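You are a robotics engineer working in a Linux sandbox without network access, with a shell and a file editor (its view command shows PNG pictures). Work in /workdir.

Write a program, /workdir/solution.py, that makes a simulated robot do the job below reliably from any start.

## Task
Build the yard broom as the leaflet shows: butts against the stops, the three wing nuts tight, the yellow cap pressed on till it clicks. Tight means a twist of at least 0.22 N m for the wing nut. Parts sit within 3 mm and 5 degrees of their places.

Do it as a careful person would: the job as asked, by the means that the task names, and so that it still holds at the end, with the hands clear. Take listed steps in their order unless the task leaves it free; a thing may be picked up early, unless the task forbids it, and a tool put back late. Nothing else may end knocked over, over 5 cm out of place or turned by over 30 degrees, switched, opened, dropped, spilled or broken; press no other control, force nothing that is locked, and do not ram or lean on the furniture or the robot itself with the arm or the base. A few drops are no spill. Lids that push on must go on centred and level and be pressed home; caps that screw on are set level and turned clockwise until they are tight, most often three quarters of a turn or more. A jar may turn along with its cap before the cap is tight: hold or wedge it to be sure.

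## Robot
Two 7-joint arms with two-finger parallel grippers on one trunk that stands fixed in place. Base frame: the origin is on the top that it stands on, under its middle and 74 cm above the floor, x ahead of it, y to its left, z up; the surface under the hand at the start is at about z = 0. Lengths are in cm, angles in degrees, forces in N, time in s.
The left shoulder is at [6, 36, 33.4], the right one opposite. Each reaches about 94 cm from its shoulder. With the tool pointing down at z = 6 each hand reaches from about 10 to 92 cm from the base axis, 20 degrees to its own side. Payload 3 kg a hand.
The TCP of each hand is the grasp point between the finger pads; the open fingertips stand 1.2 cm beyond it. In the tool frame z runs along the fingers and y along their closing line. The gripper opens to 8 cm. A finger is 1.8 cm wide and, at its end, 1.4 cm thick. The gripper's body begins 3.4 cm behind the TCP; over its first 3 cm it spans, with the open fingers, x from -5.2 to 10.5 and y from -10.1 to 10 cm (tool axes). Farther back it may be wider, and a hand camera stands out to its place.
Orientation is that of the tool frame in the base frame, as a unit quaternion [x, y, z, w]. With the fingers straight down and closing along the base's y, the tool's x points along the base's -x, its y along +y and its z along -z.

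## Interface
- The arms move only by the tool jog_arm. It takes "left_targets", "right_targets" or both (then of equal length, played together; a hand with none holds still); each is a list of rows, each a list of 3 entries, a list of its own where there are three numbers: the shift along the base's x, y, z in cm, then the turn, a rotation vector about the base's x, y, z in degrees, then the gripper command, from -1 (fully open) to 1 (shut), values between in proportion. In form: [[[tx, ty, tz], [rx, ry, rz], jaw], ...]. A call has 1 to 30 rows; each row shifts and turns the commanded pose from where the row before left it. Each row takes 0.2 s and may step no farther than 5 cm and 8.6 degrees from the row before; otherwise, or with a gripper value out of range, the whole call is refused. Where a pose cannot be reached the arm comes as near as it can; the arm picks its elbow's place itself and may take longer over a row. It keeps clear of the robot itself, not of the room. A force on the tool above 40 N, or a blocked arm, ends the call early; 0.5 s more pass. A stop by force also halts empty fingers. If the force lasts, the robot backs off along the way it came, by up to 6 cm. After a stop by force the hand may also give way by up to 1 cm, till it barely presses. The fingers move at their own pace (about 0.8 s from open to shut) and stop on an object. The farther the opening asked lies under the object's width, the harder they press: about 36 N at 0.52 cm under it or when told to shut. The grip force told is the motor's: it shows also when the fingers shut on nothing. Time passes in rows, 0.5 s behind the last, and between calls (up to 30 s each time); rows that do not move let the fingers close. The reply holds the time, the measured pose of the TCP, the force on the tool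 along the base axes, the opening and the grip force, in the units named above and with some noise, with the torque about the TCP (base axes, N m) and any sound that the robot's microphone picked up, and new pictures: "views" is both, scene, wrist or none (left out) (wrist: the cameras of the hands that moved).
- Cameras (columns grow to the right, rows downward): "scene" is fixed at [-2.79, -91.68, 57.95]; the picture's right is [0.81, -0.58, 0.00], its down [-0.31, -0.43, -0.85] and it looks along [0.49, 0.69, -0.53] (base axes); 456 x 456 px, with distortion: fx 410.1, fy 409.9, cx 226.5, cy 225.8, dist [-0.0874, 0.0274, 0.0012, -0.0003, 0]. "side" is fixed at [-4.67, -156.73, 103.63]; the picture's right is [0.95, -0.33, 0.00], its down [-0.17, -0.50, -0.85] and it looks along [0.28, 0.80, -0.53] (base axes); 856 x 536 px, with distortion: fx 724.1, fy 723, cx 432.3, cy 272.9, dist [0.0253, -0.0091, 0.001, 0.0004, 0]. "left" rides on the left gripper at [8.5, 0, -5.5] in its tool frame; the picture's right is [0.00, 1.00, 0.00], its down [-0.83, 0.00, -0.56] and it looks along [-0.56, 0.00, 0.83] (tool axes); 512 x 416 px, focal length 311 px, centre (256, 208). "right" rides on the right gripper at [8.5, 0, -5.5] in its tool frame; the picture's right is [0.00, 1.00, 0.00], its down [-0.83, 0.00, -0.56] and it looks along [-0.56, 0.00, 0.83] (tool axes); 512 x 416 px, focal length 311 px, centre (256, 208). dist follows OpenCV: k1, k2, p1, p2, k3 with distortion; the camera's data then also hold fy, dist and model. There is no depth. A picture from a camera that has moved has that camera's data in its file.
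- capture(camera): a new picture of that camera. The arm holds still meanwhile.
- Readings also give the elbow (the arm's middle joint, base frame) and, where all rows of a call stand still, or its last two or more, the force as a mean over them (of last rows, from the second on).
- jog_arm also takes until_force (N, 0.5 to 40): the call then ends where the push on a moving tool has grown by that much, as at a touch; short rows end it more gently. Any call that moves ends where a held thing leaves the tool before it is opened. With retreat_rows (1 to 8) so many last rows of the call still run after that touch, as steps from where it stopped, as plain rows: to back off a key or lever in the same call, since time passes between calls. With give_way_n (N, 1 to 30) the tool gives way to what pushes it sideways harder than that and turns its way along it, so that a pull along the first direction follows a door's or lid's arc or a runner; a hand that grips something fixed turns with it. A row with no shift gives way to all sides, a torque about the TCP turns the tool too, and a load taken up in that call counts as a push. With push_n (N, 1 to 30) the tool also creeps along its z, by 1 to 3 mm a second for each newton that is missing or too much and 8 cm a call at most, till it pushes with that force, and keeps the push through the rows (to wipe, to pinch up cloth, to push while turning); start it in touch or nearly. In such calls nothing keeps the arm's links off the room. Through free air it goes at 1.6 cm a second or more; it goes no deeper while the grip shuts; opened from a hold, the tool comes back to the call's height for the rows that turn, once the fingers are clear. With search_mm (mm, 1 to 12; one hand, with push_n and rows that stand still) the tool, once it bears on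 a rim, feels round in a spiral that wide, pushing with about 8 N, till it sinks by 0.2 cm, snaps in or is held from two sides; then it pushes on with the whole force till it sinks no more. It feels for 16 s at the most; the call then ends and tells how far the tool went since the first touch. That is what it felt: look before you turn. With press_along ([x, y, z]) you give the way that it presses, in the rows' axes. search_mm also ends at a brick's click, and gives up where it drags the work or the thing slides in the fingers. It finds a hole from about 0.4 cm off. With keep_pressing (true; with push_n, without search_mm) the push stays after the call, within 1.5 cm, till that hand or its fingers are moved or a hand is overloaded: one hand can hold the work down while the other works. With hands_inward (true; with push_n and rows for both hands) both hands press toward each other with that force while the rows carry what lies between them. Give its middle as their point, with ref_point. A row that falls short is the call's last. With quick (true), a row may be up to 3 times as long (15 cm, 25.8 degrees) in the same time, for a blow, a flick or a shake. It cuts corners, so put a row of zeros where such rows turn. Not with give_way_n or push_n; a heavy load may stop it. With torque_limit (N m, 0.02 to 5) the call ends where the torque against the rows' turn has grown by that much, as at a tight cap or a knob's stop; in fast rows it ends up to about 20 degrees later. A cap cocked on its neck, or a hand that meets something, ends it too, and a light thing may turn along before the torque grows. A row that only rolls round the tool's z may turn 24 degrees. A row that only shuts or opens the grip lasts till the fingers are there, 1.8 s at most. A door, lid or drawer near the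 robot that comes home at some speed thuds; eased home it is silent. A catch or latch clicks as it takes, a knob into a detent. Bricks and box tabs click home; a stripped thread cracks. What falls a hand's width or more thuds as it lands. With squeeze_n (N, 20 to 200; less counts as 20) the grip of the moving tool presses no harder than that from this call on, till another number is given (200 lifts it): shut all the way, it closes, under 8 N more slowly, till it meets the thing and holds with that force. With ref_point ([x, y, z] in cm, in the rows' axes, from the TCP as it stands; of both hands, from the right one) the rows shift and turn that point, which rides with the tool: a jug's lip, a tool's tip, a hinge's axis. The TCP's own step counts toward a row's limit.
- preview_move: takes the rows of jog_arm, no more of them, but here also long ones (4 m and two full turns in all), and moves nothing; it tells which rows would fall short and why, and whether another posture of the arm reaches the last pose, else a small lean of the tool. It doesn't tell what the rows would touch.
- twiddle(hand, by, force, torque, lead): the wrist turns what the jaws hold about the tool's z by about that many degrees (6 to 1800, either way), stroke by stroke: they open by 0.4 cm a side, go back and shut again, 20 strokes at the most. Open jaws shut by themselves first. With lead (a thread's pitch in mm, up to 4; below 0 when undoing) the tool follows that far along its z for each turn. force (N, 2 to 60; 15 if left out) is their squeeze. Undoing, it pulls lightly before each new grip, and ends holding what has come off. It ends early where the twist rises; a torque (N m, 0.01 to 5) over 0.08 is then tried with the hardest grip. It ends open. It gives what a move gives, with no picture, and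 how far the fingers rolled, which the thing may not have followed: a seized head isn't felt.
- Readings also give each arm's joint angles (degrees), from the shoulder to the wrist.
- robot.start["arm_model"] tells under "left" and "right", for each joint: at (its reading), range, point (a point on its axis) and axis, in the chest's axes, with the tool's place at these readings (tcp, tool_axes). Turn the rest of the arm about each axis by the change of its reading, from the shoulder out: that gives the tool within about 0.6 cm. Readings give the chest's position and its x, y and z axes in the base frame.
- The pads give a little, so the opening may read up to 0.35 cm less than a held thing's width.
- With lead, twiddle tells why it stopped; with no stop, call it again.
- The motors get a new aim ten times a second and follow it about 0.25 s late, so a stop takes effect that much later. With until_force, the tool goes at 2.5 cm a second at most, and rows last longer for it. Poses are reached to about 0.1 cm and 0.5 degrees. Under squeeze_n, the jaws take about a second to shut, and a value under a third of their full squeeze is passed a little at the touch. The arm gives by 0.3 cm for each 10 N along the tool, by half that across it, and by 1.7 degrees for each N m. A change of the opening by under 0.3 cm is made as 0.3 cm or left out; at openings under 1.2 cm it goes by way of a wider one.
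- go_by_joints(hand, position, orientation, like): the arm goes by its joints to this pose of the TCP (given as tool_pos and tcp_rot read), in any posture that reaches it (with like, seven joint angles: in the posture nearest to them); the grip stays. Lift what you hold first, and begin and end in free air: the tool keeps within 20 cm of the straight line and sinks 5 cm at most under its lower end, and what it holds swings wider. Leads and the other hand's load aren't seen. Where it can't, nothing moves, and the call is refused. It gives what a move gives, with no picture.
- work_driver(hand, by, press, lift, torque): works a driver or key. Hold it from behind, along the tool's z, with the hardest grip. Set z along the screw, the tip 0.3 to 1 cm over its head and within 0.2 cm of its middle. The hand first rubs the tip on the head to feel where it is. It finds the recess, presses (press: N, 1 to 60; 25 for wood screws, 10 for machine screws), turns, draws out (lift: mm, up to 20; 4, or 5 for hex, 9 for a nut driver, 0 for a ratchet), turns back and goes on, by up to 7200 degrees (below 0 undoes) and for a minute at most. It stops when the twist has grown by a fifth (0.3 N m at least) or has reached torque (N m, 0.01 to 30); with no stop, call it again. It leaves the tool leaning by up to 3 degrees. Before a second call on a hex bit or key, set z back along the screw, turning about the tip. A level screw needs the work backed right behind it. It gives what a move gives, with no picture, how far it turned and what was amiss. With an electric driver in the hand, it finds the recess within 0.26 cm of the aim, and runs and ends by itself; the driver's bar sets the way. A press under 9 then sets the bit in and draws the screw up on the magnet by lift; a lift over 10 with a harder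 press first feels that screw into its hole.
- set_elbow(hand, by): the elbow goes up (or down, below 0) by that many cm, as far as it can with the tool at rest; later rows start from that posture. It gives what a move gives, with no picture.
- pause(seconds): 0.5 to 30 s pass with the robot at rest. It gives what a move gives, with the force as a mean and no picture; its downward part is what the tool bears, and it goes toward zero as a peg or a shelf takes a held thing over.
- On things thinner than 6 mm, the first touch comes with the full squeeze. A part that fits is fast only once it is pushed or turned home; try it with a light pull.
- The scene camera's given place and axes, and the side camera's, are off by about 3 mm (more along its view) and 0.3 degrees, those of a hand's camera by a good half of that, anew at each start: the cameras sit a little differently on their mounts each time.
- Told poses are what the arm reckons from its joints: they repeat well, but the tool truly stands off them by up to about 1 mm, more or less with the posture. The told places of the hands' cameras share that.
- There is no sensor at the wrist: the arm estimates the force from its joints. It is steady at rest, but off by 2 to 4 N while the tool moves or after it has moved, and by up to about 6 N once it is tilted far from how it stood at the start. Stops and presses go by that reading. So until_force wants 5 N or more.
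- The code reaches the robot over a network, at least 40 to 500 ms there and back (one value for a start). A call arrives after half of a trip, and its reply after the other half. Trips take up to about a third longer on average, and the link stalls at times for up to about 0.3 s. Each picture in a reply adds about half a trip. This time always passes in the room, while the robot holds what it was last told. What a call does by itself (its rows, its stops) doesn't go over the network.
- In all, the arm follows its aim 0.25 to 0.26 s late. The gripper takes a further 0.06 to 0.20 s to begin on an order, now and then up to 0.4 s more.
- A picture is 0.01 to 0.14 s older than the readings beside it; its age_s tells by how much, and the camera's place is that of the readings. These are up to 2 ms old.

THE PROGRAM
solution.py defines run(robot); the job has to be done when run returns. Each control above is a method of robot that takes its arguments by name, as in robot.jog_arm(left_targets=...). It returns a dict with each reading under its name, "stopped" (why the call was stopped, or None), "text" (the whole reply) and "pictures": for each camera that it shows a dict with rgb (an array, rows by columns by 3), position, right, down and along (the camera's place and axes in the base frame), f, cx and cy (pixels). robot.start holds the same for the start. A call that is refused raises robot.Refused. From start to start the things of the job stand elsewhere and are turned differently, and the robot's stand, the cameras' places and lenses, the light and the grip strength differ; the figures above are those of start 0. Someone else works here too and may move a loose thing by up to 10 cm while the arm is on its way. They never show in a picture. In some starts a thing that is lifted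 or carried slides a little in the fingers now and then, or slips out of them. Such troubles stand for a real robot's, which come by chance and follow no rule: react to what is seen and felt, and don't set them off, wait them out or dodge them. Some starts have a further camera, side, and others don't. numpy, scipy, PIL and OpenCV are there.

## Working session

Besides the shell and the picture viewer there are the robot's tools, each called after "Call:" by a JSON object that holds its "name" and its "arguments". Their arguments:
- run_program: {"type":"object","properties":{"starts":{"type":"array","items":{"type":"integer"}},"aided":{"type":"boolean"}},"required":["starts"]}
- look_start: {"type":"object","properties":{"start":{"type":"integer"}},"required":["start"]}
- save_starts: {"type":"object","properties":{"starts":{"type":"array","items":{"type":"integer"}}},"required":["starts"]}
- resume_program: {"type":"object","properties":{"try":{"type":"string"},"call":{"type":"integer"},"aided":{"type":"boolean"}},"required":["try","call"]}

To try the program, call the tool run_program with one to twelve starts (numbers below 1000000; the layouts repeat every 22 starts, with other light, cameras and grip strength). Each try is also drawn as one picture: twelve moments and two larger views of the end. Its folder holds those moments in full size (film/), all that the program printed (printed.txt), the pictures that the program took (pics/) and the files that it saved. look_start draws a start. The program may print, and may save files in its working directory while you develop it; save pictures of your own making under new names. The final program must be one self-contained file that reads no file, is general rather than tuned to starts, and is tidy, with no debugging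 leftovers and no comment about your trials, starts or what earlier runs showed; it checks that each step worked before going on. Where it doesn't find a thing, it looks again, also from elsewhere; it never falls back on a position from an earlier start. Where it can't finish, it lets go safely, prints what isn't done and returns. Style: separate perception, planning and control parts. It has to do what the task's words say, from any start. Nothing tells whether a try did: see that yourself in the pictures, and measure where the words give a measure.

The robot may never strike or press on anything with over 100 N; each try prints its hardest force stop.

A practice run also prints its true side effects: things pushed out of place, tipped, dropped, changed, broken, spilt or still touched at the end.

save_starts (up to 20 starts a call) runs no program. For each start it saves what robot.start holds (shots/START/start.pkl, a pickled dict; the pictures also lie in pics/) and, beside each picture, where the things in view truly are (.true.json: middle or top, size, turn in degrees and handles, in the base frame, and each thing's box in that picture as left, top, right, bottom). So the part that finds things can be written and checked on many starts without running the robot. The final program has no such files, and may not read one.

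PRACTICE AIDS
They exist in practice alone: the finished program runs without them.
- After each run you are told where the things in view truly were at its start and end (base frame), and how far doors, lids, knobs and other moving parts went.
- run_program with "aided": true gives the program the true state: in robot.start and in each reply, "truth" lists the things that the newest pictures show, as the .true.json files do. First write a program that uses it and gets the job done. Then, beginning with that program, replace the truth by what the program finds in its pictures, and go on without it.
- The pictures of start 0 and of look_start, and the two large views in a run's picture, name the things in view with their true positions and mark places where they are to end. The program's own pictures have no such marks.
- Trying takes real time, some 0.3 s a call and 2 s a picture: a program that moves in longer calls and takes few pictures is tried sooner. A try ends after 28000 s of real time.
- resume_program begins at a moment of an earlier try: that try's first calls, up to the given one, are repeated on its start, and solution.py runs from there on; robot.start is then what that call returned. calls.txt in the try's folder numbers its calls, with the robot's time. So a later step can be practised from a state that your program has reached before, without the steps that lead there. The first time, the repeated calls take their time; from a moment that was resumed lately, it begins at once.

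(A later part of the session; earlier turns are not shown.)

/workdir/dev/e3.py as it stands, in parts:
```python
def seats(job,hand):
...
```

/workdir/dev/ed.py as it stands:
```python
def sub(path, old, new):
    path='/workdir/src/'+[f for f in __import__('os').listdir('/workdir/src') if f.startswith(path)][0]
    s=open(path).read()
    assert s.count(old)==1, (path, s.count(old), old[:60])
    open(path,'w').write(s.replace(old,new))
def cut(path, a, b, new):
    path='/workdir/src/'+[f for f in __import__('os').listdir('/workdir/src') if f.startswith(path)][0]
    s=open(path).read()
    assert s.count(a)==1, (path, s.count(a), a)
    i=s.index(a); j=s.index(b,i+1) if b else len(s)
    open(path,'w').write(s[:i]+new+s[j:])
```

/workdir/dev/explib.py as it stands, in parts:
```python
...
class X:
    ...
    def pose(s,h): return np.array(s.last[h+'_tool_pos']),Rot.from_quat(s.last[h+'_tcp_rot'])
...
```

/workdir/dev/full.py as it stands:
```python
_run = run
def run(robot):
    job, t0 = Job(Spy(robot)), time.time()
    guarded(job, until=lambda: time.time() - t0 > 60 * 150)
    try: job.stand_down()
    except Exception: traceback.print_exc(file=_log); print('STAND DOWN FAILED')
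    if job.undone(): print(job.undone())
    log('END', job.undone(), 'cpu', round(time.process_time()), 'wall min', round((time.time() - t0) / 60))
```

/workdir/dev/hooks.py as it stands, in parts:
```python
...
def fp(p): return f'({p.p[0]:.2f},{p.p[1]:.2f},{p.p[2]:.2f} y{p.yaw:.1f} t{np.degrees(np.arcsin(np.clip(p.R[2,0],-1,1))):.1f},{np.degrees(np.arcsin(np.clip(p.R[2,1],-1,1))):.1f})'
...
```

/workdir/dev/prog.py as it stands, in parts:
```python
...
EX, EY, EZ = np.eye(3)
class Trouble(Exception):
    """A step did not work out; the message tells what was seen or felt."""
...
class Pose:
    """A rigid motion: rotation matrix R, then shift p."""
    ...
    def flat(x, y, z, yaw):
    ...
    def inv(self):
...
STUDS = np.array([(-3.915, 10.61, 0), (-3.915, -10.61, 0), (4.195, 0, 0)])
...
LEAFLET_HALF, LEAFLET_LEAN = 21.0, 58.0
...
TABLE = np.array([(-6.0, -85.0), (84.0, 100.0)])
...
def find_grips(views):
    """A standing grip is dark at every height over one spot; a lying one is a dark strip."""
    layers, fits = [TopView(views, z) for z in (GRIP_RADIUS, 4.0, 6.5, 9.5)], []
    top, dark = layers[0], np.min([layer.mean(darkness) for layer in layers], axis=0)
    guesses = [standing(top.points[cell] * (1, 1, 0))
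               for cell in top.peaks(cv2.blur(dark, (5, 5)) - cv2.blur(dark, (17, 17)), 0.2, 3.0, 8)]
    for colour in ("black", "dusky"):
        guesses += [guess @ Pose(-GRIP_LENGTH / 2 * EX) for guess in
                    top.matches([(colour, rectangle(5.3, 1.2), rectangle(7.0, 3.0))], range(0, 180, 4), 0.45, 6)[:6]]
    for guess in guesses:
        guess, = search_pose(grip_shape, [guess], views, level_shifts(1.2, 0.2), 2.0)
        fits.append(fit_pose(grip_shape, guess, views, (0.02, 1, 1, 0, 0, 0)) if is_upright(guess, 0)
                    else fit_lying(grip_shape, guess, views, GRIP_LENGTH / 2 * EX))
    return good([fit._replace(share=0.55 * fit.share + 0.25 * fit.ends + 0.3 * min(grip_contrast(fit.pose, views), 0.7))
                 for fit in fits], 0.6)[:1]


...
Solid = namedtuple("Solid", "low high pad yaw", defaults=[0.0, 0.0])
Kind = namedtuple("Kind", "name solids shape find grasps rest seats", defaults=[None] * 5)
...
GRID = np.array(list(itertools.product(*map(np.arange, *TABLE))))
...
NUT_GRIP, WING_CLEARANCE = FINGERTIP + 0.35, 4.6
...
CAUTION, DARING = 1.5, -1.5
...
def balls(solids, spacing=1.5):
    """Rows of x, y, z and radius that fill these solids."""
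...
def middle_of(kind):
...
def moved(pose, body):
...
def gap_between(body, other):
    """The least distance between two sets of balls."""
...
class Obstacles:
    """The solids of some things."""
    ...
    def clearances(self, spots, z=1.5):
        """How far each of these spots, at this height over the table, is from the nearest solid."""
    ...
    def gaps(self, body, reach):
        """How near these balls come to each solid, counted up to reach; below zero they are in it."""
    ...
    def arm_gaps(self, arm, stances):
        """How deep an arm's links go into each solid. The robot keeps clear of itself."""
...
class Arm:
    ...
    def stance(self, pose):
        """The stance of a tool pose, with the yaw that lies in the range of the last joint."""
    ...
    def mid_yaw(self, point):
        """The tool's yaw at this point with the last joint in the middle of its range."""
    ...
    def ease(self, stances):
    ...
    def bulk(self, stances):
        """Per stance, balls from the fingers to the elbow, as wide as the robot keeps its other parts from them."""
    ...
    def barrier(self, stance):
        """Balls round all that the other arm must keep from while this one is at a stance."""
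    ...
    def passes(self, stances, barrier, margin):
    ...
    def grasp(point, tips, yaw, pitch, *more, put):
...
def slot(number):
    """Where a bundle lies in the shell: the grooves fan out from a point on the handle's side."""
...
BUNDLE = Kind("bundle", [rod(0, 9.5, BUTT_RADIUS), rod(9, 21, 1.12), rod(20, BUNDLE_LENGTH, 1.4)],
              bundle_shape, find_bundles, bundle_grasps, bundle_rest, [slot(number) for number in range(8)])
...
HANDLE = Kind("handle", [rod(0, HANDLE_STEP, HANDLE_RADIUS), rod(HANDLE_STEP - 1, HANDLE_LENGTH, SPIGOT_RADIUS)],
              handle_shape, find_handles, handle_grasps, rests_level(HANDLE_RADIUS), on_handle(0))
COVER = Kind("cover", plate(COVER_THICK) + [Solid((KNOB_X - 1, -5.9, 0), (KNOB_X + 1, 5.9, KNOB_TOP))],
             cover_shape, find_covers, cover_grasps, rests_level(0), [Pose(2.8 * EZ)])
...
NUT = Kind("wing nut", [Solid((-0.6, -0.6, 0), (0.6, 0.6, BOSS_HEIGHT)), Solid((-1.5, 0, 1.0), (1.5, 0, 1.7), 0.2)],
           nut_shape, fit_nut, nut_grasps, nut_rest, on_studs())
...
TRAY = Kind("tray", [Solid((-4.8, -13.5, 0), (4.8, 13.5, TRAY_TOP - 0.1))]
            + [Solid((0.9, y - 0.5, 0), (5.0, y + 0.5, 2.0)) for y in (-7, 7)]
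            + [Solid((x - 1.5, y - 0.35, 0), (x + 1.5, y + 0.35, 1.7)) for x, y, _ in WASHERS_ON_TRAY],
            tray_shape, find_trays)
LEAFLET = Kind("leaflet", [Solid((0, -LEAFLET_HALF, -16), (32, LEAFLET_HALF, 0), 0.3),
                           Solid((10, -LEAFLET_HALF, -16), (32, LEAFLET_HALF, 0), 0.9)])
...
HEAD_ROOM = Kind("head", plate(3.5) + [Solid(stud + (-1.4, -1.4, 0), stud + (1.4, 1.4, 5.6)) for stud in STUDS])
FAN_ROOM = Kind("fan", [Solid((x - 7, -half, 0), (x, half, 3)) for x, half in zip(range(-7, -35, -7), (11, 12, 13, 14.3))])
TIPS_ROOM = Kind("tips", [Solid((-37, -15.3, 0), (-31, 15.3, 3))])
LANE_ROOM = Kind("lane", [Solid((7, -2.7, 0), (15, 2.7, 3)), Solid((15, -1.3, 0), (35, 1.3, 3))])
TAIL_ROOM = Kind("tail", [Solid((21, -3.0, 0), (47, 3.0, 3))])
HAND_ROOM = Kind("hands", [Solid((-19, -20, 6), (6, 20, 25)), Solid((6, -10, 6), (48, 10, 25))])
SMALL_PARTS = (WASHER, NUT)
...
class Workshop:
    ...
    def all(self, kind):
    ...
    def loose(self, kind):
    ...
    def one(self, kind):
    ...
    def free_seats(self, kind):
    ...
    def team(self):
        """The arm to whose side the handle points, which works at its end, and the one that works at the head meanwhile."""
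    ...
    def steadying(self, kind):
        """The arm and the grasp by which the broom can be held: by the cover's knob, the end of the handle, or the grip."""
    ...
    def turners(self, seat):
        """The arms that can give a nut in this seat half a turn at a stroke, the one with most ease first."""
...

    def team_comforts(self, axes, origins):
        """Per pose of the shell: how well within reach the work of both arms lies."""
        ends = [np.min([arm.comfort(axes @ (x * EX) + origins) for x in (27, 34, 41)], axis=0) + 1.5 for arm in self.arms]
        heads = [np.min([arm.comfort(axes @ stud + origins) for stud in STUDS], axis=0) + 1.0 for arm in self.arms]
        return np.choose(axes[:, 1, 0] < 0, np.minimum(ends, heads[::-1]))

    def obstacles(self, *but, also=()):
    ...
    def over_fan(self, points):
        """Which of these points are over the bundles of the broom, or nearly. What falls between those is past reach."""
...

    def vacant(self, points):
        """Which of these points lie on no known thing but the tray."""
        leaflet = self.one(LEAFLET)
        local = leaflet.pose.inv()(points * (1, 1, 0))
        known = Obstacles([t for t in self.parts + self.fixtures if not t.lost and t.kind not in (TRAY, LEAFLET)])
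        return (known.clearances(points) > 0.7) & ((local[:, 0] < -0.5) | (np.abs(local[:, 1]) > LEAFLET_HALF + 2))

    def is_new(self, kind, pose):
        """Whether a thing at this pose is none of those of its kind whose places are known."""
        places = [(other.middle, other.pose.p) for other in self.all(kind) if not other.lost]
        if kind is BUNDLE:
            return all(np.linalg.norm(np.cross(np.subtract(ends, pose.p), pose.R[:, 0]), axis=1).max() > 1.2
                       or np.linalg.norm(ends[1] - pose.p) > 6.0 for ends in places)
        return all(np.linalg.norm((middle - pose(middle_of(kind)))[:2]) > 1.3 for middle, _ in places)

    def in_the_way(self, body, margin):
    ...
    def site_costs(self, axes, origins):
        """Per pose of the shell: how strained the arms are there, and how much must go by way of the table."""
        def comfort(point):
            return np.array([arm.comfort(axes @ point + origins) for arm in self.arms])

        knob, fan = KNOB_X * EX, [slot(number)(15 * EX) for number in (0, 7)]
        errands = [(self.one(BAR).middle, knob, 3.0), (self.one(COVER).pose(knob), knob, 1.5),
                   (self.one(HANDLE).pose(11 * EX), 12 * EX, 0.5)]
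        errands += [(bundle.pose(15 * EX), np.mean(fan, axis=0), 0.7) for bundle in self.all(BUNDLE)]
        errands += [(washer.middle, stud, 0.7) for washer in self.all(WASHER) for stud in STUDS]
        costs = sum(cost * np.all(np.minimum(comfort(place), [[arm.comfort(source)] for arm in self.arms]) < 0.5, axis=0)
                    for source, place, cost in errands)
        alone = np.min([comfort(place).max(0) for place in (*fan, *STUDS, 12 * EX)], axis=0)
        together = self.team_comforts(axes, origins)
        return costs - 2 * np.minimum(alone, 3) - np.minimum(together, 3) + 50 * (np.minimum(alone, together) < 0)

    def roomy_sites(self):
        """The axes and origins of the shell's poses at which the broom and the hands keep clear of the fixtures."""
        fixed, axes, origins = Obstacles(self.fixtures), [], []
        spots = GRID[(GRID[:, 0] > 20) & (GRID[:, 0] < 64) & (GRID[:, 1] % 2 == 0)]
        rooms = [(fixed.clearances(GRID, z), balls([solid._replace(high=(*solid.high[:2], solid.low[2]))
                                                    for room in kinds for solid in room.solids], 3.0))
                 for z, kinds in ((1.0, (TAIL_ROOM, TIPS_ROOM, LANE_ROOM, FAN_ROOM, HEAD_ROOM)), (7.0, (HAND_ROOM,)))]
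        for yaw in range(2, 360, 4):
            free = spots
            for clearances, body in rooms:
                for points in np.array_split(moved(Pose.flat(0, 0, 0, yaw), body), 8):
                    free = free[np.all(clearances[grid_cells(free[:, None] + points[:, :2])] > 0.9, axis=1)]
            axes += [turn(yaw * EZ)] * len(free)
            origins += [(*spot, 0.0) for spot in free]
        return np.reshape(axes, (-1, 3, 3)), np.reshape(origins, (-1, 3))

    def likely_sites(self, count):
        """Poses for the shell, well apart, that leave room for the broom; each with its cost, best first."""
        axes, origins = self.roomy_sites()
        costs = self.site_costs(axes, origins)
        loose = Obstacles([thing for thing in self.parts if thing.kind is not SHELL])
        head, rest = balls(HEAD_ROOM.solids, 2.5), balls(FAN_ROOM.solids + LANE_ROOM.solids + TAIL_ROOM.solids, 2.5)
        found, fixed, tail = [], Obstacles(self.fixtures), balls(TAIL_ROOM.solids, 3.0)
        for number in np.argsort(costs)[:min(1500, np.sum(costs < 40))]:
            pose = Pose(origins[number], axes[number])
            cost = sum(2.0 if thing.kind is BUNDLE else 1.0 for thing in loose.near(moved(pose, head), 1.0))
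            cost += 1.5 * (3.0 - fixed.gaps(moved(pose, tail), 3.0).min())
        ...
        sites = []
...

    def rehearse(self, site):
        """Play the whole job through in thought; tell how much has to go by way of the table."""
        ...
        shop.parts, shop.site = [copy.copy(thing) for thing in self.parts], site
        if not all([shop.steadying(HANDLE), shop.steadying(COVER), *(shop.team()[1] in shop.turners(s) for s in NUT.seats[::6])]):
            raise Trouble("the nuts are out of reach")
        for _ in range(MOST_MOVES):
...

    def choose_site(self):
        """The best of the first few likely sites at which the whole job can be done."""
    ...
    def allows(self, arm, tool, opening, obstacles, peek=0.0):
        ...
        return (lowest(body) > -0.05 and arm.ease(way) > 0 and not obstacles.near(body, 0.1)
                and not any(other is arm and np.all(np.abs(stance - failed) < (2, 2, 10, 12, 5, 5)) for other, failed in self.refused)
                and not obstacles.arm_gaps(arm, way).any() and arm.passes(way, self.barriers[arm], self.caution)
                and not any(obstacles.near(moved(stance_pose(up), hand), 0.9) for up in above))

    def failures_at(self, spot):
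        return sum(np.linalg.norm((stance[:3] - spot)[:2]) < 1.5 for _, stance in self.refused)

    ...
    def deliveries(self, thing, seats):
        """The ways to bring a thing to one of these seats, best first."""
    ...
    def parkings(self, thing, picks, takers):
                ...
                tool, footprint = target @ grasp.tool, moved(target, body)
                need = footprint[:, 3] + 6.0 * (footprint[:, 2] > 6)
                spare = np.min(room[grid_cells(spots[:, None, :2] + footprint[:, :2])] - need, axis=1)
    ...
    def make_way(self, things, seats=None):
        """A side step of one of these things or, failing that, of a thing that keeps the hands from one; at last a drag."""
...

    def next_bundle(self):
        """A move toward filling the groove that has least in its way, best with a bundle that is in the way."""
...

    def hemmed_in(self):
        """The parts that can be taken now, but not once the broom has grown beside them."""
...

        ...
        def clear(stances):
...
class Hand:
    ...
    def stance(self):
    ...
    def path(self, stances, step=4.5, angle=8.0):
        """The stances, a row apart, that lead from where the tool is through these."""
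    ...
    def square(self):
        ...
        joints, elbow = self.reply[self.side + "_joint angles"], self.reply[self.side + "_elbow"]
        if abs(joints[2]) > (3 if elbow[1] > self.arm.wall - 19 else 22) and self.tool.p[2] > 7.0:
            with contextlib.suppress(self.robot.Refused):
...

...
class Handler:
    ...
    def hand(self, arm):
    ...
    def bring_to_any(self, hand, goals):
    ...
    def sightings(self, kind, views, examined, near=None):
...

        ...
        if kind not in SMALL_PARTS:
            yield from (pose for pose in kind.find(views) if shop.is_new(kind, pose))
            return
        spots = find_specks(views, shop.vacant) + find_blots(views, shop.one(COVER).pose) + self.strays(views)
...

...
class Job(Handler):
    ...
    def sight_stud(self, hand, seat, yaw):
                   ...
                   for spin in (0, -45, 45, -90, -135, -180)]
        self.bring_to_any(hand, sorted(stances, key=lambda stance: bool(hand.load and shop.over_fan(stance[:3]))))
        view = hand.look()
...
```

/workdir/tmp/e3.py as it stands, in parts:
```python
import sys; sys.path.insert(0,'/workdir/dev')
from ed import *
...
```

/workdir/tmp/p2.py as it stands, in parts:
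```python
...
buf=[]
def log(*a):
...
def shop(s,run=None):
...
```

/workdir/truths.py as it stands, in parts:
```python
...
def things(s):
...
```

View /workdir/runs/048_start98/film.png

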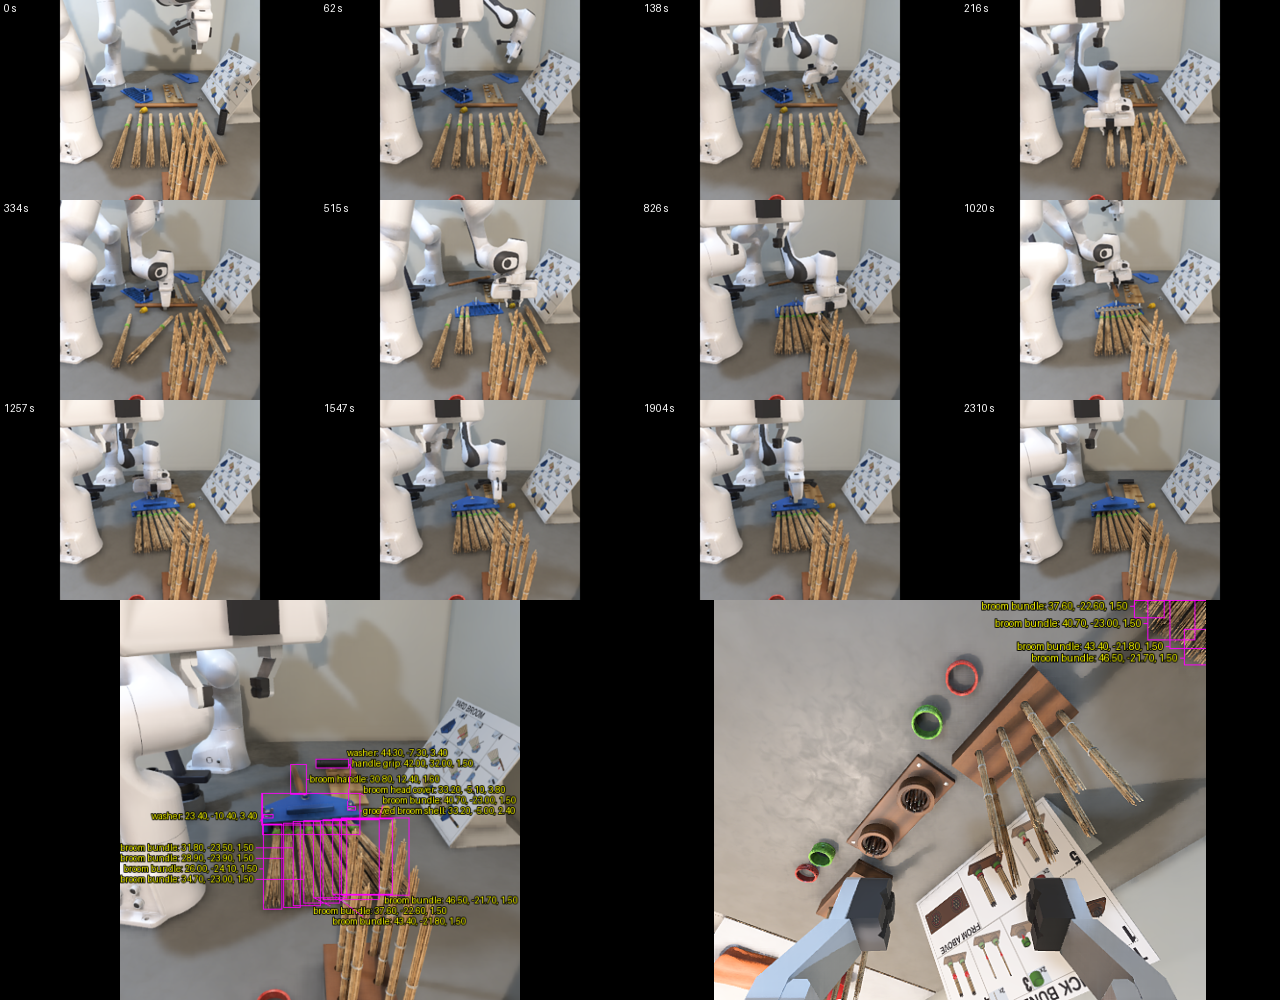

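```bash
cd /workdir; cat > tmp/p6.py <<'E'
import sys; sys.path.insert(0,'/workdir/tmp')
from p2 import *
s=int(sys.argv[1])
w=shop(s,sorted(glob.glob(f'/workdir/runs/04?_start{s}/shop.pkl'))[-1])
axes,origins=w.roomy_sites()
def comfort(point): return np.array([arm.comfort(axes @ point + origins) for arm in w.arms])
fan=[slot(number)(15 * EX) for number in (0, 7)]
alone = np.min([comfort(place).max(0) for place in (*fan, *STUDS, 12 * EX)], axis=0)
tog=w.team_comforts(axes,origins)
for n in np.argsort(-np.minimum(alone,tog))[int(sys.argv[2]):int(sys.argv[3])]:
    t=time.time(); site=Pose(origins[n],axes[n])
    try: r=w.rehearse(site)
    except Trouble as e: r=str(e)
    buf.clear()
    print(origins[n][:2], round(site.yaw), 'alone %.1f tog %.1f'%(alone[n],tog[n]), r, round(time.time()-t),flush=True)
E
(python3 tmp/p6.py 98 0 8 > tmp/a.txt &  python3 tmp/p6.py 98 8 20 > tmp/b.txt; wait); cat tmp/a.txt tmp/b.txt
```

```text
[ 40. -18.] -30 alone -0.5 tog 4.5 8.399999999999999 30
[35. -8.] 90 alone -0.7 tog 0.4 the grip cannot be moved 37
[ 45. -24.] -22 alone -0.7 tog -0.6 6.599999999999999 26
[34. -6.] 90 alone -0.2 tog -0.8 the handle cannot be moved 20
[ 36. -10.] 94 alone -0.3 tog -1.2 the nuts are out of reach 0
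[34. -8.] 90 alone -1.5 tog -0.6 the handle cannot be moved 32
[ 38. -12.] 98 alone 1.6 tog -1.5 the nuts are out of reach 0
[36. -8.] 94 alone 0.7 tog -1.5 the grip cannot be moved 43
[ 36. -12.] 94 alone -1.1 tog -1.7 the nuts are out of reach 0
[ 35. -10.] 90 alone -1.7 tog -0.6 the nuts are out of reach 0
[33. -6.] 90 alone -1.0 tog -1.8 the grip cannot be moved 44
[ 38. -10.] 98 alone 2.3 tog -2.0 the handle cannot be moved 34
[ 35. -10.] 94 alone -1.1 tog -2.2 the nuts are out of reach 0
[33. -8.] 90 alone -2.3 tog -1.6 the nuts are out of reach 0
[ 35. -12.] 94 alone -2.0 tog -2.4 the nuts are out of reach 0
[ 37. -12.] 98 alone 0.7 tog -2.4 the nuts are out of reach 0
[35. -8.] 94 alone -0.1 tog -2.5 the grip cannot be moved 44
[33. -8.] 86 alone -2.6 tog 0.3 the handle cannot be moved 23
[ 34. -10.] 90 alone -2.6 tog -1.2 the nuts are out of reach 0
[35. -6.] 94 alone 1.0 tog -2.6 the grip cannot be moved 43
```

```bash
cd /workdir; sed -n 1,95p src/p00*.py | grep -n "TABLE\|LEAFLET"; cat > tmp/p7.py <<'E'
import sys; sys.path.insert(0,'/workdir/tmp')
from p2 import *
for run in ('042_start54','047_start76','048_start98'):
    w=shop(98,f'/workdir/runs/{run}/shop.pkl')
    print(run,[(t.kind.name,np.round(t.pose.p[:2],1).tolist()) for t in w.fixtures[4:]])
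    fixed=Obstacles(w.fixtures)
    rooms=[balls(r.solids,2.0) for r in (TAIL_ROOM,TIPS_ROOM,LANE_ROOM,FAN_ROOM,HEAD_ROOM,HAND_ROOM)]
    res=[]
    for yaw in range(-50,-10,2):
      for x in range(36,48):
        for y in range(-28,-10):
            site=Pose.flat(x,y,0,yaw); g=[]
            for b in rooms:
                gg=fixed.gaps(moved(site,b),3.0); g.append((gg.min(),fixed.things[gg.argmin()].kind.name))
                if g[-1][0]<0.3: break
            else:
                fan=[slot(number)(15 * EX) for number in (0, 7)]
                alone=min(max(a.comfort(site(p)) for a in w.arms) for p in (*fan,*STUDS,12*EX))
                res.append((min(alone,w.team_comforts(site.R[None],site.p[None])[0]),x,y,yaw,[(round(a,1),b[:5]) for a,b in g]))
    for r in sorted(res,key=lambda r:-r[0])[:7]: print('  ',round(r[0],1),*r[1:])
    print(len(res))
E
python3 tmp/p7.py | sed 's/np.float64//g'
```

```text
042_start54 [('tray', [44.7, 13.8]), ('leaflet', [65.0, -1.2]), ('wall', [0.0, 63.2]), ('other work', [-0.0, -51.7])]
   2.5 41 -16 -34 [((3.0), 'robot'), ((0.4), 'pole'), ((3.0), 'robot'), ((2.2), 'tray'), ((2.1), 'tray'), ((0.6), 'other')]
   1.3 41 -17 -32 [((3.0), 'robot'), ((1.3), 'pole'), ((3.0), 'robot'), ((3.0), 'robot'), ((3.0), 'robot'), ((0.5), 'wall')]
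   0.6 40 -17 -32 [((3.0), 'robot'), ((0.5), 'pole'), ((3.0), 'robot'), ((2.4), 'pole'), ((3.0), 'robot'), ((0.8), 'other')]
   -0.5 40 -18 -30 [((3.0), 'robot'), ((1.2), 'pole'), ((3.0), 'robot'), ((3.0), 'robot'), ((3.0), 'robot'), ((0.9), 'wall')]
   -1.6 40 -19 -28 [((3.0), 'robot'), ((1.7), 'pole'), ((3.0), 'robot'), ((3.0), 'robot'), ((3.0), 'robot'), ((0.4), 'wall')]
   -1.6 39 -18 -28 [((3.0), 'robot'), ((0.4), 'pole'), ((3.0), 'robot'), ((2.4), 'pole'), ((3.0), 'robot'), ((0.6), 'leafl')]
   -2.3 40 -20 -28 [((3.0), 'robot'), ((2.2), 'pole'), ((3.0), 'robot'), ((3.0), 'robot'), ((3.0), 'robot'), ((0.4), 'other')]
12
047_start76 [('tray', [44.6, 13.8]), ('leaflet', [64.7, -1.1]), ('wall', [0.0, 63.2]), ('other work', [-0.0, -51.8])]
   2.5 41 -16 -34 [((3.0), 'robot'), ((0.4), 'pole'), ((3.0), 'robot'), ((2.1), 'tray'), ((2.1), 'tray'), ((0.3), 'leafl')]
   0.6 40 -17 -32 [((3.0), 'robot'), ((0.5), 'pole'), ((3.0), 'robot'), ((2.4), 'pole'), ((3.0), 'robot'), ((0.9), 'other')]
   -0.5 40 -18 -30 [((3.0), 'robot'), ((1.2), 'pole'), ((3.0), 'robot'), ((3.0), 'robot'), ((3.0), 'robot'), ((0.9), 'leafl')]
   -1.6 40 -19 -28 [((3.0), 'robot'), ((1.7), 'pole'), ((3.0), 'robot'), ((3.0), 'robot'), ((3.0), 'robot'), ((0.4), 'wall')]
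   -2.3 40 -20 -28 [((3.0), 'robot'), ((2.2), 'pole'), ((3.0), 'robot'), ((3.0), 'robot'), ((3.0), 'robot'), ((0.4), 'wall')]
   -2.3 39 -19 -28 [((3.0), 'robot'), ((0.9), 'pole'), ((3.0), 'robot'), ((2.9), 'pole'), ((3.0), 'robot'), ((1.0), 'leafl')]
   -3.0 39 -20 -28 [((3.0), 'robot'), ((1.4), 'pole'), ((3.0), 'robot'), ((3.0), 'robot'), ((3.0), 'robot'), ((0.4), 'other')]
9
048_start98 [('tray', [44.6, 13.9]), ('leaflet', [64.7, -1.2]), ('wall', [0.0, 63.3]), ('other work', [-0.0, -52.0])]
   2.5 41 -16 -34 [((3.0), 'robot'), ((0.4), 'pole'), ((3.0), 'robot'), ((2.0), 'tray'), ((2.3), 'tray'), ((0.4), 'leafl')]
   0.6 40 -17 -32 [((3.0), 'robot'), ((0.5), 'pole'), ((3.0), 'robot'), ((2.4), 'pole'), ((3.0), 'robot'), ((1.0), 'leafl')]
   -0.5 40 -18 -30 [((3.0), 'robot'), ((1.2), 'pole'), ((3.0), 'robot'), ((3.0), 'robot'), ((3.0), 'robot'), ((0.9), 'wall')]
   -1.2 40 -19 -30 [((3.0), 'robot'), ((1.6), 'pole'), ((3.0), 'robot'), ((3.0), 'robot'), ((3.0), 'robot'), ((0.3), 'other')]
   -1.6 40 -19 -28 [((3.0), 'robot'), ((1.7), 'pole'), ((3.0), 'robot'), ((3.0), 'robot'), ((3.0), 'robot'), ((0.4), 'wall')]
   -1.9 39 -19 -30 [((3.0), 'robot'), ((0.8), 'pole'), ((3.0), 'robot'), ((2.8), 'pole'), ((3.0), 'robot'), ((0.3), 'other')]
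   -2.3 40 -20 -28 [((3.0), 'robot'), ((2.2), 'pole'), ((3.0), 'robot'), ((3.0), 'robot'), ((3.0), 'robot'), ((0.4), 'wall')]
11
```

```bash
cd /workdir; grep -n "^TABLE" src/*.py; cat > tmp/ed1.py <<'E'
import sys; sys.path.insert(0,'/workdir/dev')
from ed import *
sub('p40','''HAND_ROOM = Kind("hands", [Solid((-19, -20, 6), (6, 20, 25)), Solid((6, -10, 6), (48, 10, 25))])''',
 '''HAND_ROOM = Kind("hands", [Solid((x0, -half, 6), (x1, half, 25)) for x0, x1, half in ((-19, 6, 20), (6, 45, 10), (45, 48, 4))])''')
sub('p40','''50 * (np.minimum(alone, together) < 0)''','''np.minimum(np.minimum(alone, together), 0) ** 2 * 40''')
sub('p40','''    def roomy_sites(self):
        """The axes and origins of the shell's poses at which the broom and the hands keep clear of the fixtures."""''',
'''    def roomy_sites(self, step):
        """The axes and origins of the shell's poses, a step apart, at which broom and hands keep clear of the fixtures."""''')
sub('p40','''(GRID[:, 1] % 2 == 0)]
        rooms =''','''(GRID[:, 1] % step == 0)]
        rooms =''')
sub('p40','for yaw in range(2, 360, 4):','for yaw in range(2, 360, 2 * step):')
sub('p40','''        axes, origins = self.roomy_sites()
        costs = self.site_costs(axes, origins)
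''','''        for step in (2, 1):
            axes, origins = self.roomy_sites(step)
            costs = self.site_costs(axes, origins)
            if np.sum(costs < 20) > 50:
                break
''')
E
python3 tmp/ed1.py; grep -n "TABLE" src/*.py | cut -c1-170
```

```text
src/p30_find.py:3:TABLE = np.array([(-6.0, -85.0), (84.0, 100.0)])
src/p30_find.py:3:TABLE = np.array([(-6.0, -85.0), (84.0, 100.0)])
src/p30_find.py:5:ON_TABLE, RAISED, FALLEN = (1, 1, 0.02, 0, 0, 4), (1, 1, 0.2, 0.7, 0.7, 4), (1, 1, 0.5, 3, 3, 4)
src/p30_find.py:19:        low, high = np.clip([corners[:, :2].min(0), corners[:, :2].max(0)], *TABLE)
src/p30_find.py:103:def fit_lying(shape, guess, views, middle=(0, 0, 0), slack=ON_TABLE):
src/p30_find.py:155:                     views, ON_TABLE)
src/p30_find.py:430:        fits.append(fit_pose(leaflet_shape, foot, views, ON_TABLE))
src/p40_plan.py:19:GRID = np.array(list(itertools.product(*map(np.arange, *TABLE))))
src/p40_plan.py:52:    size = np.int32(TABLE[1] - TABLE[0])
src/p40_plan.py:53:    return np.clip(np.int32(np.round(spots - TABLE[0])), 0, size - 1) @ (size[1], 1)
src/p40_plan.py:490:    slack = RAISED if lowest(moved(pose, balls(kind.solids))) > 0.3 else ON_TABLE
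```

```bash
cd /workdir; cat > tmp/ed1.py <<'E'
import sys; sys.path.insert(0,'/workdir/dev')
from ed import *
sub('p40','''GRID = np.array(list(itertools.product(*map(np.arange, *TABLE))))''','''GRID_BOUNDS = TABLE + ((0, 0), (6, 0))
GRID = np.array(list(itertools.product(*map(np.arange, *GRID_BOUNDS))))''')
sub('p40','''    size = np.int32(TABLE[1] - TABLE[0])
    return np.clip(np.int32(np.round(spots - TABLE[0])), 0, size - 1) @ (size[1], 1)''','''    size = np.int32(GRID_BOUNDS[1] - GRID_BOUNDS[0])
    return np.clip(np.int32(np.round(spots - GRID_BOUNDS[0])), 0, size - 1) @ (size[1], 1)''')
sub('p40','''    def team_comforts(self''','''    def room_for_two(self):
        """Whether one arm can hold the cover and turn the nuts while the other is at the handle."""
        (arm, grasp), (mate, knob) = self.steadying(HANDLE), self.steadying(COVER)
        spots = self.site(np.array([seat.p for seat in NUT.seats[::6]]) + NUT_GRIP * EZ)
        at_head = [np.r_[spot, mate.mid_yaw(spot) + yaw, 0, 0] for spot in spots for yaw in range(-90, 91, 45)]
        at_head.append(mate.stance(self.site @ COVER.seats[0] @ knob.tool))
        log('two', gap_between(mate.bulk(np.array(at_head)), arm.barrier(arm.stance(self.site @ HANDLE.seats[0] @ grasp.tool))))
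        return (all(mate in self.turners(seat) for seat in NUT.seats[::6])
                and mate.passes(np.array(at_head), arm.barrier(arm.stance(self.site @ HANDLE.seats[0] @ grasp.tool)), DARING))

    def team_comforts(self''')
sub('p40','''        if not all([shop.steadying(HANDLE), shop.steadying(COVER), *(shop.team()[1] in shop.turners(s) for s in NUT.seats[::6])]):
            raise Trouble("the nuts are out of reach")''','''        if not shop.room_for_two():
            raise Trouble("the arms have no room at the nuts")''')
E
python3 tmp/ed1.py; python3 build.py full.py; cat > tmp/p4.py <<'E'
import sys; sys.path.insert(0,'/workdir/tmp')
from p2 import *
L=[]
prog.log=lambda *a:L.append(a)
for s in sys.argv[1:]:
    w=shop(int(s),sorted(glob.glob(f'/workdir/runs/0[45]?_start{s}/shop.pkl'))[-1]); t=time.time(); print('start',s,'layout',int(s)%22,end=' ')
    try:
        w.choose_site(); tried=[a[3] if isinstance(a[3],float) else str(a[3])[4:16] for a in L if a[0]=='site']; L.clear(); w.room_for_two()
        print('  ->',prog.fp(w.site),'site',w.site_costs(w.site.R[None],w.site.p[None]).round(1),'two %.1f'%L[0][1],[x if isinstance(x,str) else round(float(x),1) for x in tried],round(time.time()-t),flush=True)
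    except Trouble as e: print('  FAIL',e,[(a[1],str(a[3])) for a in L if a[0]=='site'],round(time.time()-t),flush=True)
    L.clear()
E
(python3 tmp/p4.py 98 88 89 90 91 92 93 94 95 96 97 99 > tmp/a.txt &  python3 tmp/p4.py 76 54 100 101 80 103 104 83 84 85 86 87 > tmp/b.txt &) ; sleep 5; sed -n 222,235p src/p30*.py; grep -n "def good" -A8 src/p30*.py; grep -n "def darkness" -A8 src/*.py
```

```text
        side = eye_axes(pose.p, pose.R[:, 0], view.eye.p)[1]
        pixels = view.project(pose(np.outer(np.arange(1, 11), EX)) + np.outer((-0.8, 0, 0.8, -2.1, 2.1), side)[:, None])
        pixels = pixels[:, view.shows(pixels).all(0)]
        if pixels.size:
            shades, wood = np.log(view.sample(view.cue("light"), pixels) + 6), view.sample(view.mask("warm"), pixels[3:])
            contrasts.extend((shades[3:] - 0.6 * wood).mean(0) - np.median(shades[:3], axis=0))
    return np.median(contrasts) if contrasts else 0.0


def darkness(view):
    shade = np.log(view.cue("light") + 6)
    return np.clip(np.percentile(shade, 70) - shade, 0, 1.6)


62:def good(fits, share):
63-    """The poses of the fits that meet this share of their edges, best first."""
64-    return [fit.pose for fit in sorted(fits, key=lambda fit: -fit.share) if fit.share > share]
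65-
66-
67-def half_turned(pose, length=0.0):
68-    """The pose end for end, of a thing that reaches this far along its x."""
69-    return pose @ Pose.flat(length, 0, 0, 180)
70-
src/p30_find.py:231:def darkness(view):
src/p30_find.py-232-    shade = np.log(view.cue("light") + 6)
src/p30_find.py-233-    return np.clip(np.percentile(shade, 70) - shade, 0, 1.6)
src/p30_find.py-234-
src/p30_find.py-235-
src/p30_find.py-236-def find_grips(views):
src/p30_find.py-237-    """A standing grip is dark at every height over one spot; a lying one is a dark strip."""
src/p30_find.py-238-    layers, fits = [TopView(views, z) for z in (GRIP_RADIUS, 4.0, 6.5, 9.5)], []
src/p30_find.py-239-    top, dark = layers[0], np.min([layer.mean(darkness) for layer in layers], axis=0)
```

```bash
cd /workdir; cat dev/lg.sh; grep -n "^TROUBLE" runs/048_start90/log.txt | head -4 | cut -c1-200; N=$(grep -n "^TROUBLE" runs/048_start90/log.txt | head -1 | cut -d: -f1); sed -n "$((N-14)),$((N+2))p" runs/048_start90/log.txt | cut -c1-330; cat dev/ck.py
```

```text
#!/bin/bash
# lg.sh RUN START FROM TO [width]
sed -n "$3,$4p" /workdir/runs/$1*_start$2/log.txt | grep -v '^    \|\^\^\|~~\|^  File\|^Traceback\|^<run_path' | sed "s/{'views': 'wrist'}/V/; s/{'hand'.*//; s/{'until_force': \([0-9.]*\)}/U\1/; s/  */ /g; s/; another posture of the arm reaches the last pose/;AP/; s/the arm would meet/meet/" | sed "s/ {'hardest.*//; s/ {'stops so far.*//" | cut -c1-${5:-150}
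808:TROUBLE the left arm was held up: out of reach
853:TROUBLE the left hand has no clear way
887:TROUBLE the left hand has no clear way
921:TROUBLE the left hand has no clear way
  #582 787.9 L5 [50.15 29.6   5.72] [-178.4   -0.3   -0.1] F[0.6 0.4 0.3] Mz0.06 w3.39 e-2   
  #583 790.2 L9 [50.11 29.61  2.88] [-178.4   -0.3   -0.1] F[ 1.4 -0.7 -0.3] Mz0.08 w3.39 e-2 {'until_force': 8.0}  
  #584 791.2 L1 [50.11 29.62  2.88] [-178.4   -0.3   -0.1] F[ 1.3 -0.8 -0.1] Mz0.08 w1.96 e-2   
width 1.96 expected 2.16
  #585 792.6 L4 [50.08 29.62  9.92] [-178.4   -0.3   -0.1] F[ 1.1 -1.8 -0.2] Mz-0.05 w1.96 e-1   
  #587 794.0 L3 [50.06 29.65 19.87] [-178.4   -0.3   -0.1] F[-1.1  0.6 -0.1] Mz-0.04 w1.96 e1   
  #588 795.1 L3 [50.1  29.64 29.93] [-178.4   -0.2   -0.1] F[ 0.9 -0.4  0.1] Mz-0.11 w1.96 e2   
  #589 796.4 L3 [41.2  24.97 29.87] [178.5  -0.2   0.1] F[-1.4  0.8 -0.8] Mz0.06 w1.96 e2   
  #590 797.6 L3 [32.28 20.41 29.92] [175.6  -0.2  -0.2] F[ 1.3  1.5 -0.9] Mz-0.05 w1.96 e-0   
  #591 798.8 L3 [23.34 15.75 29.92] [173.   -0.2   0.1] F[ 0.9  1.  -0.5] Mz0.05 w1.96 e-5   
  #592 800.1 L3 [14.51 11.13 29.93] [169.7   0.1   0. ] F[-0.2 -1.  -0.4] Mz0.04 w1.96 e-10   
  #593 801.4 L3 [14.55 11.14 20.41] [169.8  -0.    0. ] F[-0.5  0.  -0.6] Mz0.09 w1.96 e-22   
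  #594 805.3 go_by_joints L0 [14.52 11.1  20.43] [170.    0.1   0.2] F[ 0.7 -0.2 -1.1] Mz0.16 w1.96 e22 {'hand': 'left', 'position': [14.55, 11.14, 20.41], 'orientation': [0.996, -0.089, 0.0, 0.0], 'like': [71.06717230814532, -61.7, 0.0, 173.7, 0.0, 65.4, -119.14531113293525]}  
  #595 806.1 L3 [14.54 11.17 18.74] [169.6  -0.1  -0.4] F[-0.2 -0.5 -0.2] Mz0.13 w1.96 e25   
TROUBLE the left arm was held up: out of reach
Traceback (most recent call last):
  File "solution.py", line 3053, in work
"""Load a checkpoint offline."""
import sys; sys.path.insert(0,'/workdir/dev')
from tl import *
import prog
prog.log=lambda *a:None; prog.fp=f
KINDS={k.name:k for k in vars(prog).values() if isinstance(k,Kind)}
KINDS['spare']=Kind('spare',NUT.solids)
def ck(run,name):
    class U(pickle.Unpickler):
        def persistent_load(s,pid): return KINDS[pid[1]] if pid[0]=='kind' else None if pid[0]=='robot' else getattr(prog,pid[1])
        def find_class(s,m,n):
            return getattr(prog,n) if hasattr(prog,n) and not m.startswith(('numpy','scipy','builtins','collections')) else super().find_class(m,n)
    return U(open(sorted(glob.glob(f'/workdir/runs/{run}*'))[0]+f'/ck_{name}.pkl','rb')).load()
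```

```bash
cd /workdir; cat > tmp/ed1.py <<'E'
import sys; sys.path.insert(0,'/workdir/dev')
from ed import *
# 1 stances for looking at a stud
sub('p70','''        self.bring_to_any(hand, sorted(stances, key=lambda stance: bool(hand.load and shop.over_fan(stance[:3]))))''',
'''        self.bring_to_any(hand, sorted(stances, key=lambda stance: (max(0.5 - hand.arm.ease(stance), 0),
                                                                    shop.was_refused(hand.arm, stance),
                                                                    bool(hand.load and shop.over_fan(stance[:3])))))''')
sub('p40','''                and not any(other is arm and np.all(np.abs(stance - failed) < (2, 2, 10, 12, 5, 5)) for other, failed in self.refused)
                and not obstacles.arm_gaps(arm, way).any() and arm.passes(way, self.barriers[arm], self.caution)
''','''                and not self.was_refused(arm, stance) and not obstacles.arm_gaps(arm, way).any()
                and arm.passes(way, self.barriers[arm], self.caution)
''')
sub('p40','''    def failures_at(self, spot):''','''    def was_refused(self, arm, stance):
        return any(other is arm and np.all(np.abs(stance - failed) < (2, 2, 10, 12, 5, 5)) for other, failed in self.refused)

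    def failures_at(self, spot):''')
sub('p50','''        if abs(joints[2]) > (3 if elbow[1] > self.arm.wall - 19 else 22) and self.tool.p[2] > 7.0:''',
'''        drifted = abs(joints[2]) > (3 if elbow[1] > self.arm.wall - 19 else 22)
        if drifted and self.tool.p[2] > 7.0 and self.arm.ease(self.stance) > -1.0:''')
# 3 parking of tall things, other grooves
sub('p40','''need = footprint[:, 3] + 6.0 * (footprint[:, 2] > 6)''','''need = footprint[:, 3] + (4.0 + 4 * self.caution / 3) * (footprint[:, 2] > 6)''')
cut('p40','    def next_bundle(self):','    def hemmed_in','''    def toward_groove(self, seat, blocked):
        """A move toward filling a groove, best with a bundle that is in its way; blocked tells what lies before each groove."""
        bundles = sorted([thing for thing in blocked[seat] if thing.kind is BUNDLE] or self.loose(BUNDLE),
                         key=lambda bundle: -sum(bundle in things for things in blocked.values()))
        if any(thing is not bundles[0] for thing in blocked[seat]):
            return self.make_way([t for t in blocked[seat] if t.kind is not BUNDLE] or bundles[::-1])
        ways = (way for bundle in bundles for way in self.deliveries(bundle, [seat]))
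        return next(ways, None) or self.make_way(bundles, [seat])

    def next_bundle(self):
        """A move toward filling the groove that has least in its way or, if need be, one of the next two."""
        body = balls(BUNDLE.solids)
        blocked = {seat: self.in_the_way(moved(self.site @ seat, body), 2.0) for seat in self.free_seats(BUNDLE)}
        seats = sorted(blocked, key=lambda s: len(blocked[s]) - 0.9 * any(thing.kind is BUNDLE for thing in blocked[s]))
        for seat in seats[:3][:-1] if self.caution == DARING else ():
            with contextlib.suppress(Trouble):
                return self.toward_groove(seat, blocked)
        return self.toward_groove(seats[:3][-1] if self.caution == DARING else seats[0], blocked)

''')
# 5 finds outside the work place
sub('p30','''                 for fit in fits], 0.6)[:1]''','''                 for fit in fits], 0.6)''')
cut('p40','    def vacant(self, points):','    def is_new','''    def on_work_place(self, points):
        """Which of these points lie on the tray or on the open table before and beside the leaflet."""
        local = self.one(LEAFLET).pose.inv()(points * (1, 1, 0))
        fixed = Obstacles([thing for thing in self.fixtures if thing.kind not in (TRAY, LEAFLET)])
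        return (fixed.clearances(points) > 0.7) & ((local[:, 0] < -0.5) | (np.abs(local[:, 1]) > LEAFLET_HALF + 2))

    def vacant(self, points):
        """Which of these points lie on the work place, and on no known part."""
        return self.on_work_place(points) & (Obstacles([t for t in self.parts if not t.lost]).clearances(points) > 0.7)

''')
sub('p60','''            yield from (pose for pose in kind.find(views) if shop.is_new(kind, pose))''',
'''            yield from (pose for pose in kind.find(views)
                        if shop.is_new(kind, pose) and shop.on_work_place(pose(middle_of(kind))[None]))''')
E
python3 tmp/ed1.py; cat tmp/a.txt tmp/b.txt; grep -n "^found\|^TROUBLE\|^NEXT.*DRAG" runs/048_start101/log.txt | cut -c1-170 | head -30; grep -n "def tray_shape" -A14 src/p10*.py
```

```text
start 98 layout 10 start 76 layout 10 192:TROUBLE the handle slipped out of the fingers
221:found handle (52.96,17.90,-1.57 y-175.9 t6.7,-0.1)
255:found handle (16.29,50.59,1.20 y49.0 t0.0,0.0)
422:TROUBLE the bundle slipped out of the fingers
450:found bundle (25.98,12.57,0.90 y-89.9 t1.0,-0.0)
732:TROUBLE the washer slipped out of the fingers
768:found washer (52.21,35.30,0.99 y0.0 t0.0,0.0)
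815:TROUBLE the washer slipped out of the fingers
847:found washer (48.38,13.56,3.60 y0.0 t0.0,0.0)
856:TROUBLE the fingers met something over the washer
894:found washer (52.09,35.35,0.99 y0.0 t0.0,0.0)
913:TROUBLE the washer has slid in the fingers
954:TROUBLE the fingers missed the washer
1054:found washer (51.40,35.21,0.99 y0.0 t0.0,0.0)
1060:TROUBLE the washer does not lie as it did
1120:NEXT washer left DRAG [51.45 35.11  2.17 91.65 -0.    0.  ] [47.46 35.    2.17 91.65 -0.    0.  ] (47.43,35.02,0.55 y1.7 t15.1,-12.0)
1136:found washer (47.92,35.05,0.20 y0.0 t0.0,0.0)
1147:TROUBLE the fingers met something over the washer
1185:found washer (47.91,35.03,0.20 y0.0 t0.0,0.0)
1194:TROUBLE the fingers met something over the washer
1232:found washer (47.93,35.06,0.20 y0.0 t0.0,0.0)
1241:TROUBLE the fingers met something over the washer
1279:found washer (47.91,35.03,0.20 y0.0 t0.0,0.0)
1288:TROUBLE the fingers met something over the washer
1332:found washer (47.94,35.07,0.20 y0.0 t0.0,0.0)
1333:NEXT washer left DRAG [47.94 35.07  1.4  90.   -0.    0.  ] [46.21 36.07  1.4  90.   -0.    0.  ] (46.21,36.07,0.20 y0.0 t0.0,0.0)
1348:found washer (46.49,35.32,0.20 y0.0 t0.0,0.0)
1357:TROUBLE the fingers met something over the washer
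1395:found washer (46.39,35.28,0.20 y0.0 t0.0,0.0)
1396:NEXT washer left DRAG [ 46.39  35.28   1.4  105.    -0.     0.  ] [ 46.39  37.28   1.4  105.    -0.     0.  ] (46.39,37.28,0.20 y0.0 t0.0,0.0)
124:def tray_shape(eye):
125-    """The three sides that the bar does not hide, and the bar."""
126-    sides = polygon(rectangle(*TRAY_HALF), TRAY_TOP, 0.4, "warm")
127-    return sides[:1] + sides[2:] + polygon(rectangle(*BAR_HALF, BAR_ON_TRAY[:2]), BAR_ON_TRAY[2], 0.8, "any")
128-
129-
130-def washer_shape(eye):
131-    return [arc(-0.05 * EZ, WASHER_RADIUS, 36, "any"), arc((0, 0, 0), 0.33, 16, "any")]
132-
133-
134-def bundle_shape(eye):
135-    """From close by, the stripes of the sticks drown all but the tie. Its ends are less exact than the butt."""
136-    start, end = TIE[0] * EX, TIE[1] * EX
137-    close = np.hypot(eye[1], eye[2]) < 8.0
138-    tie = (flanks(start, end, TIE_RADIUS, TIE_RADIUS, eye, 12 if close else 4, "green")
```

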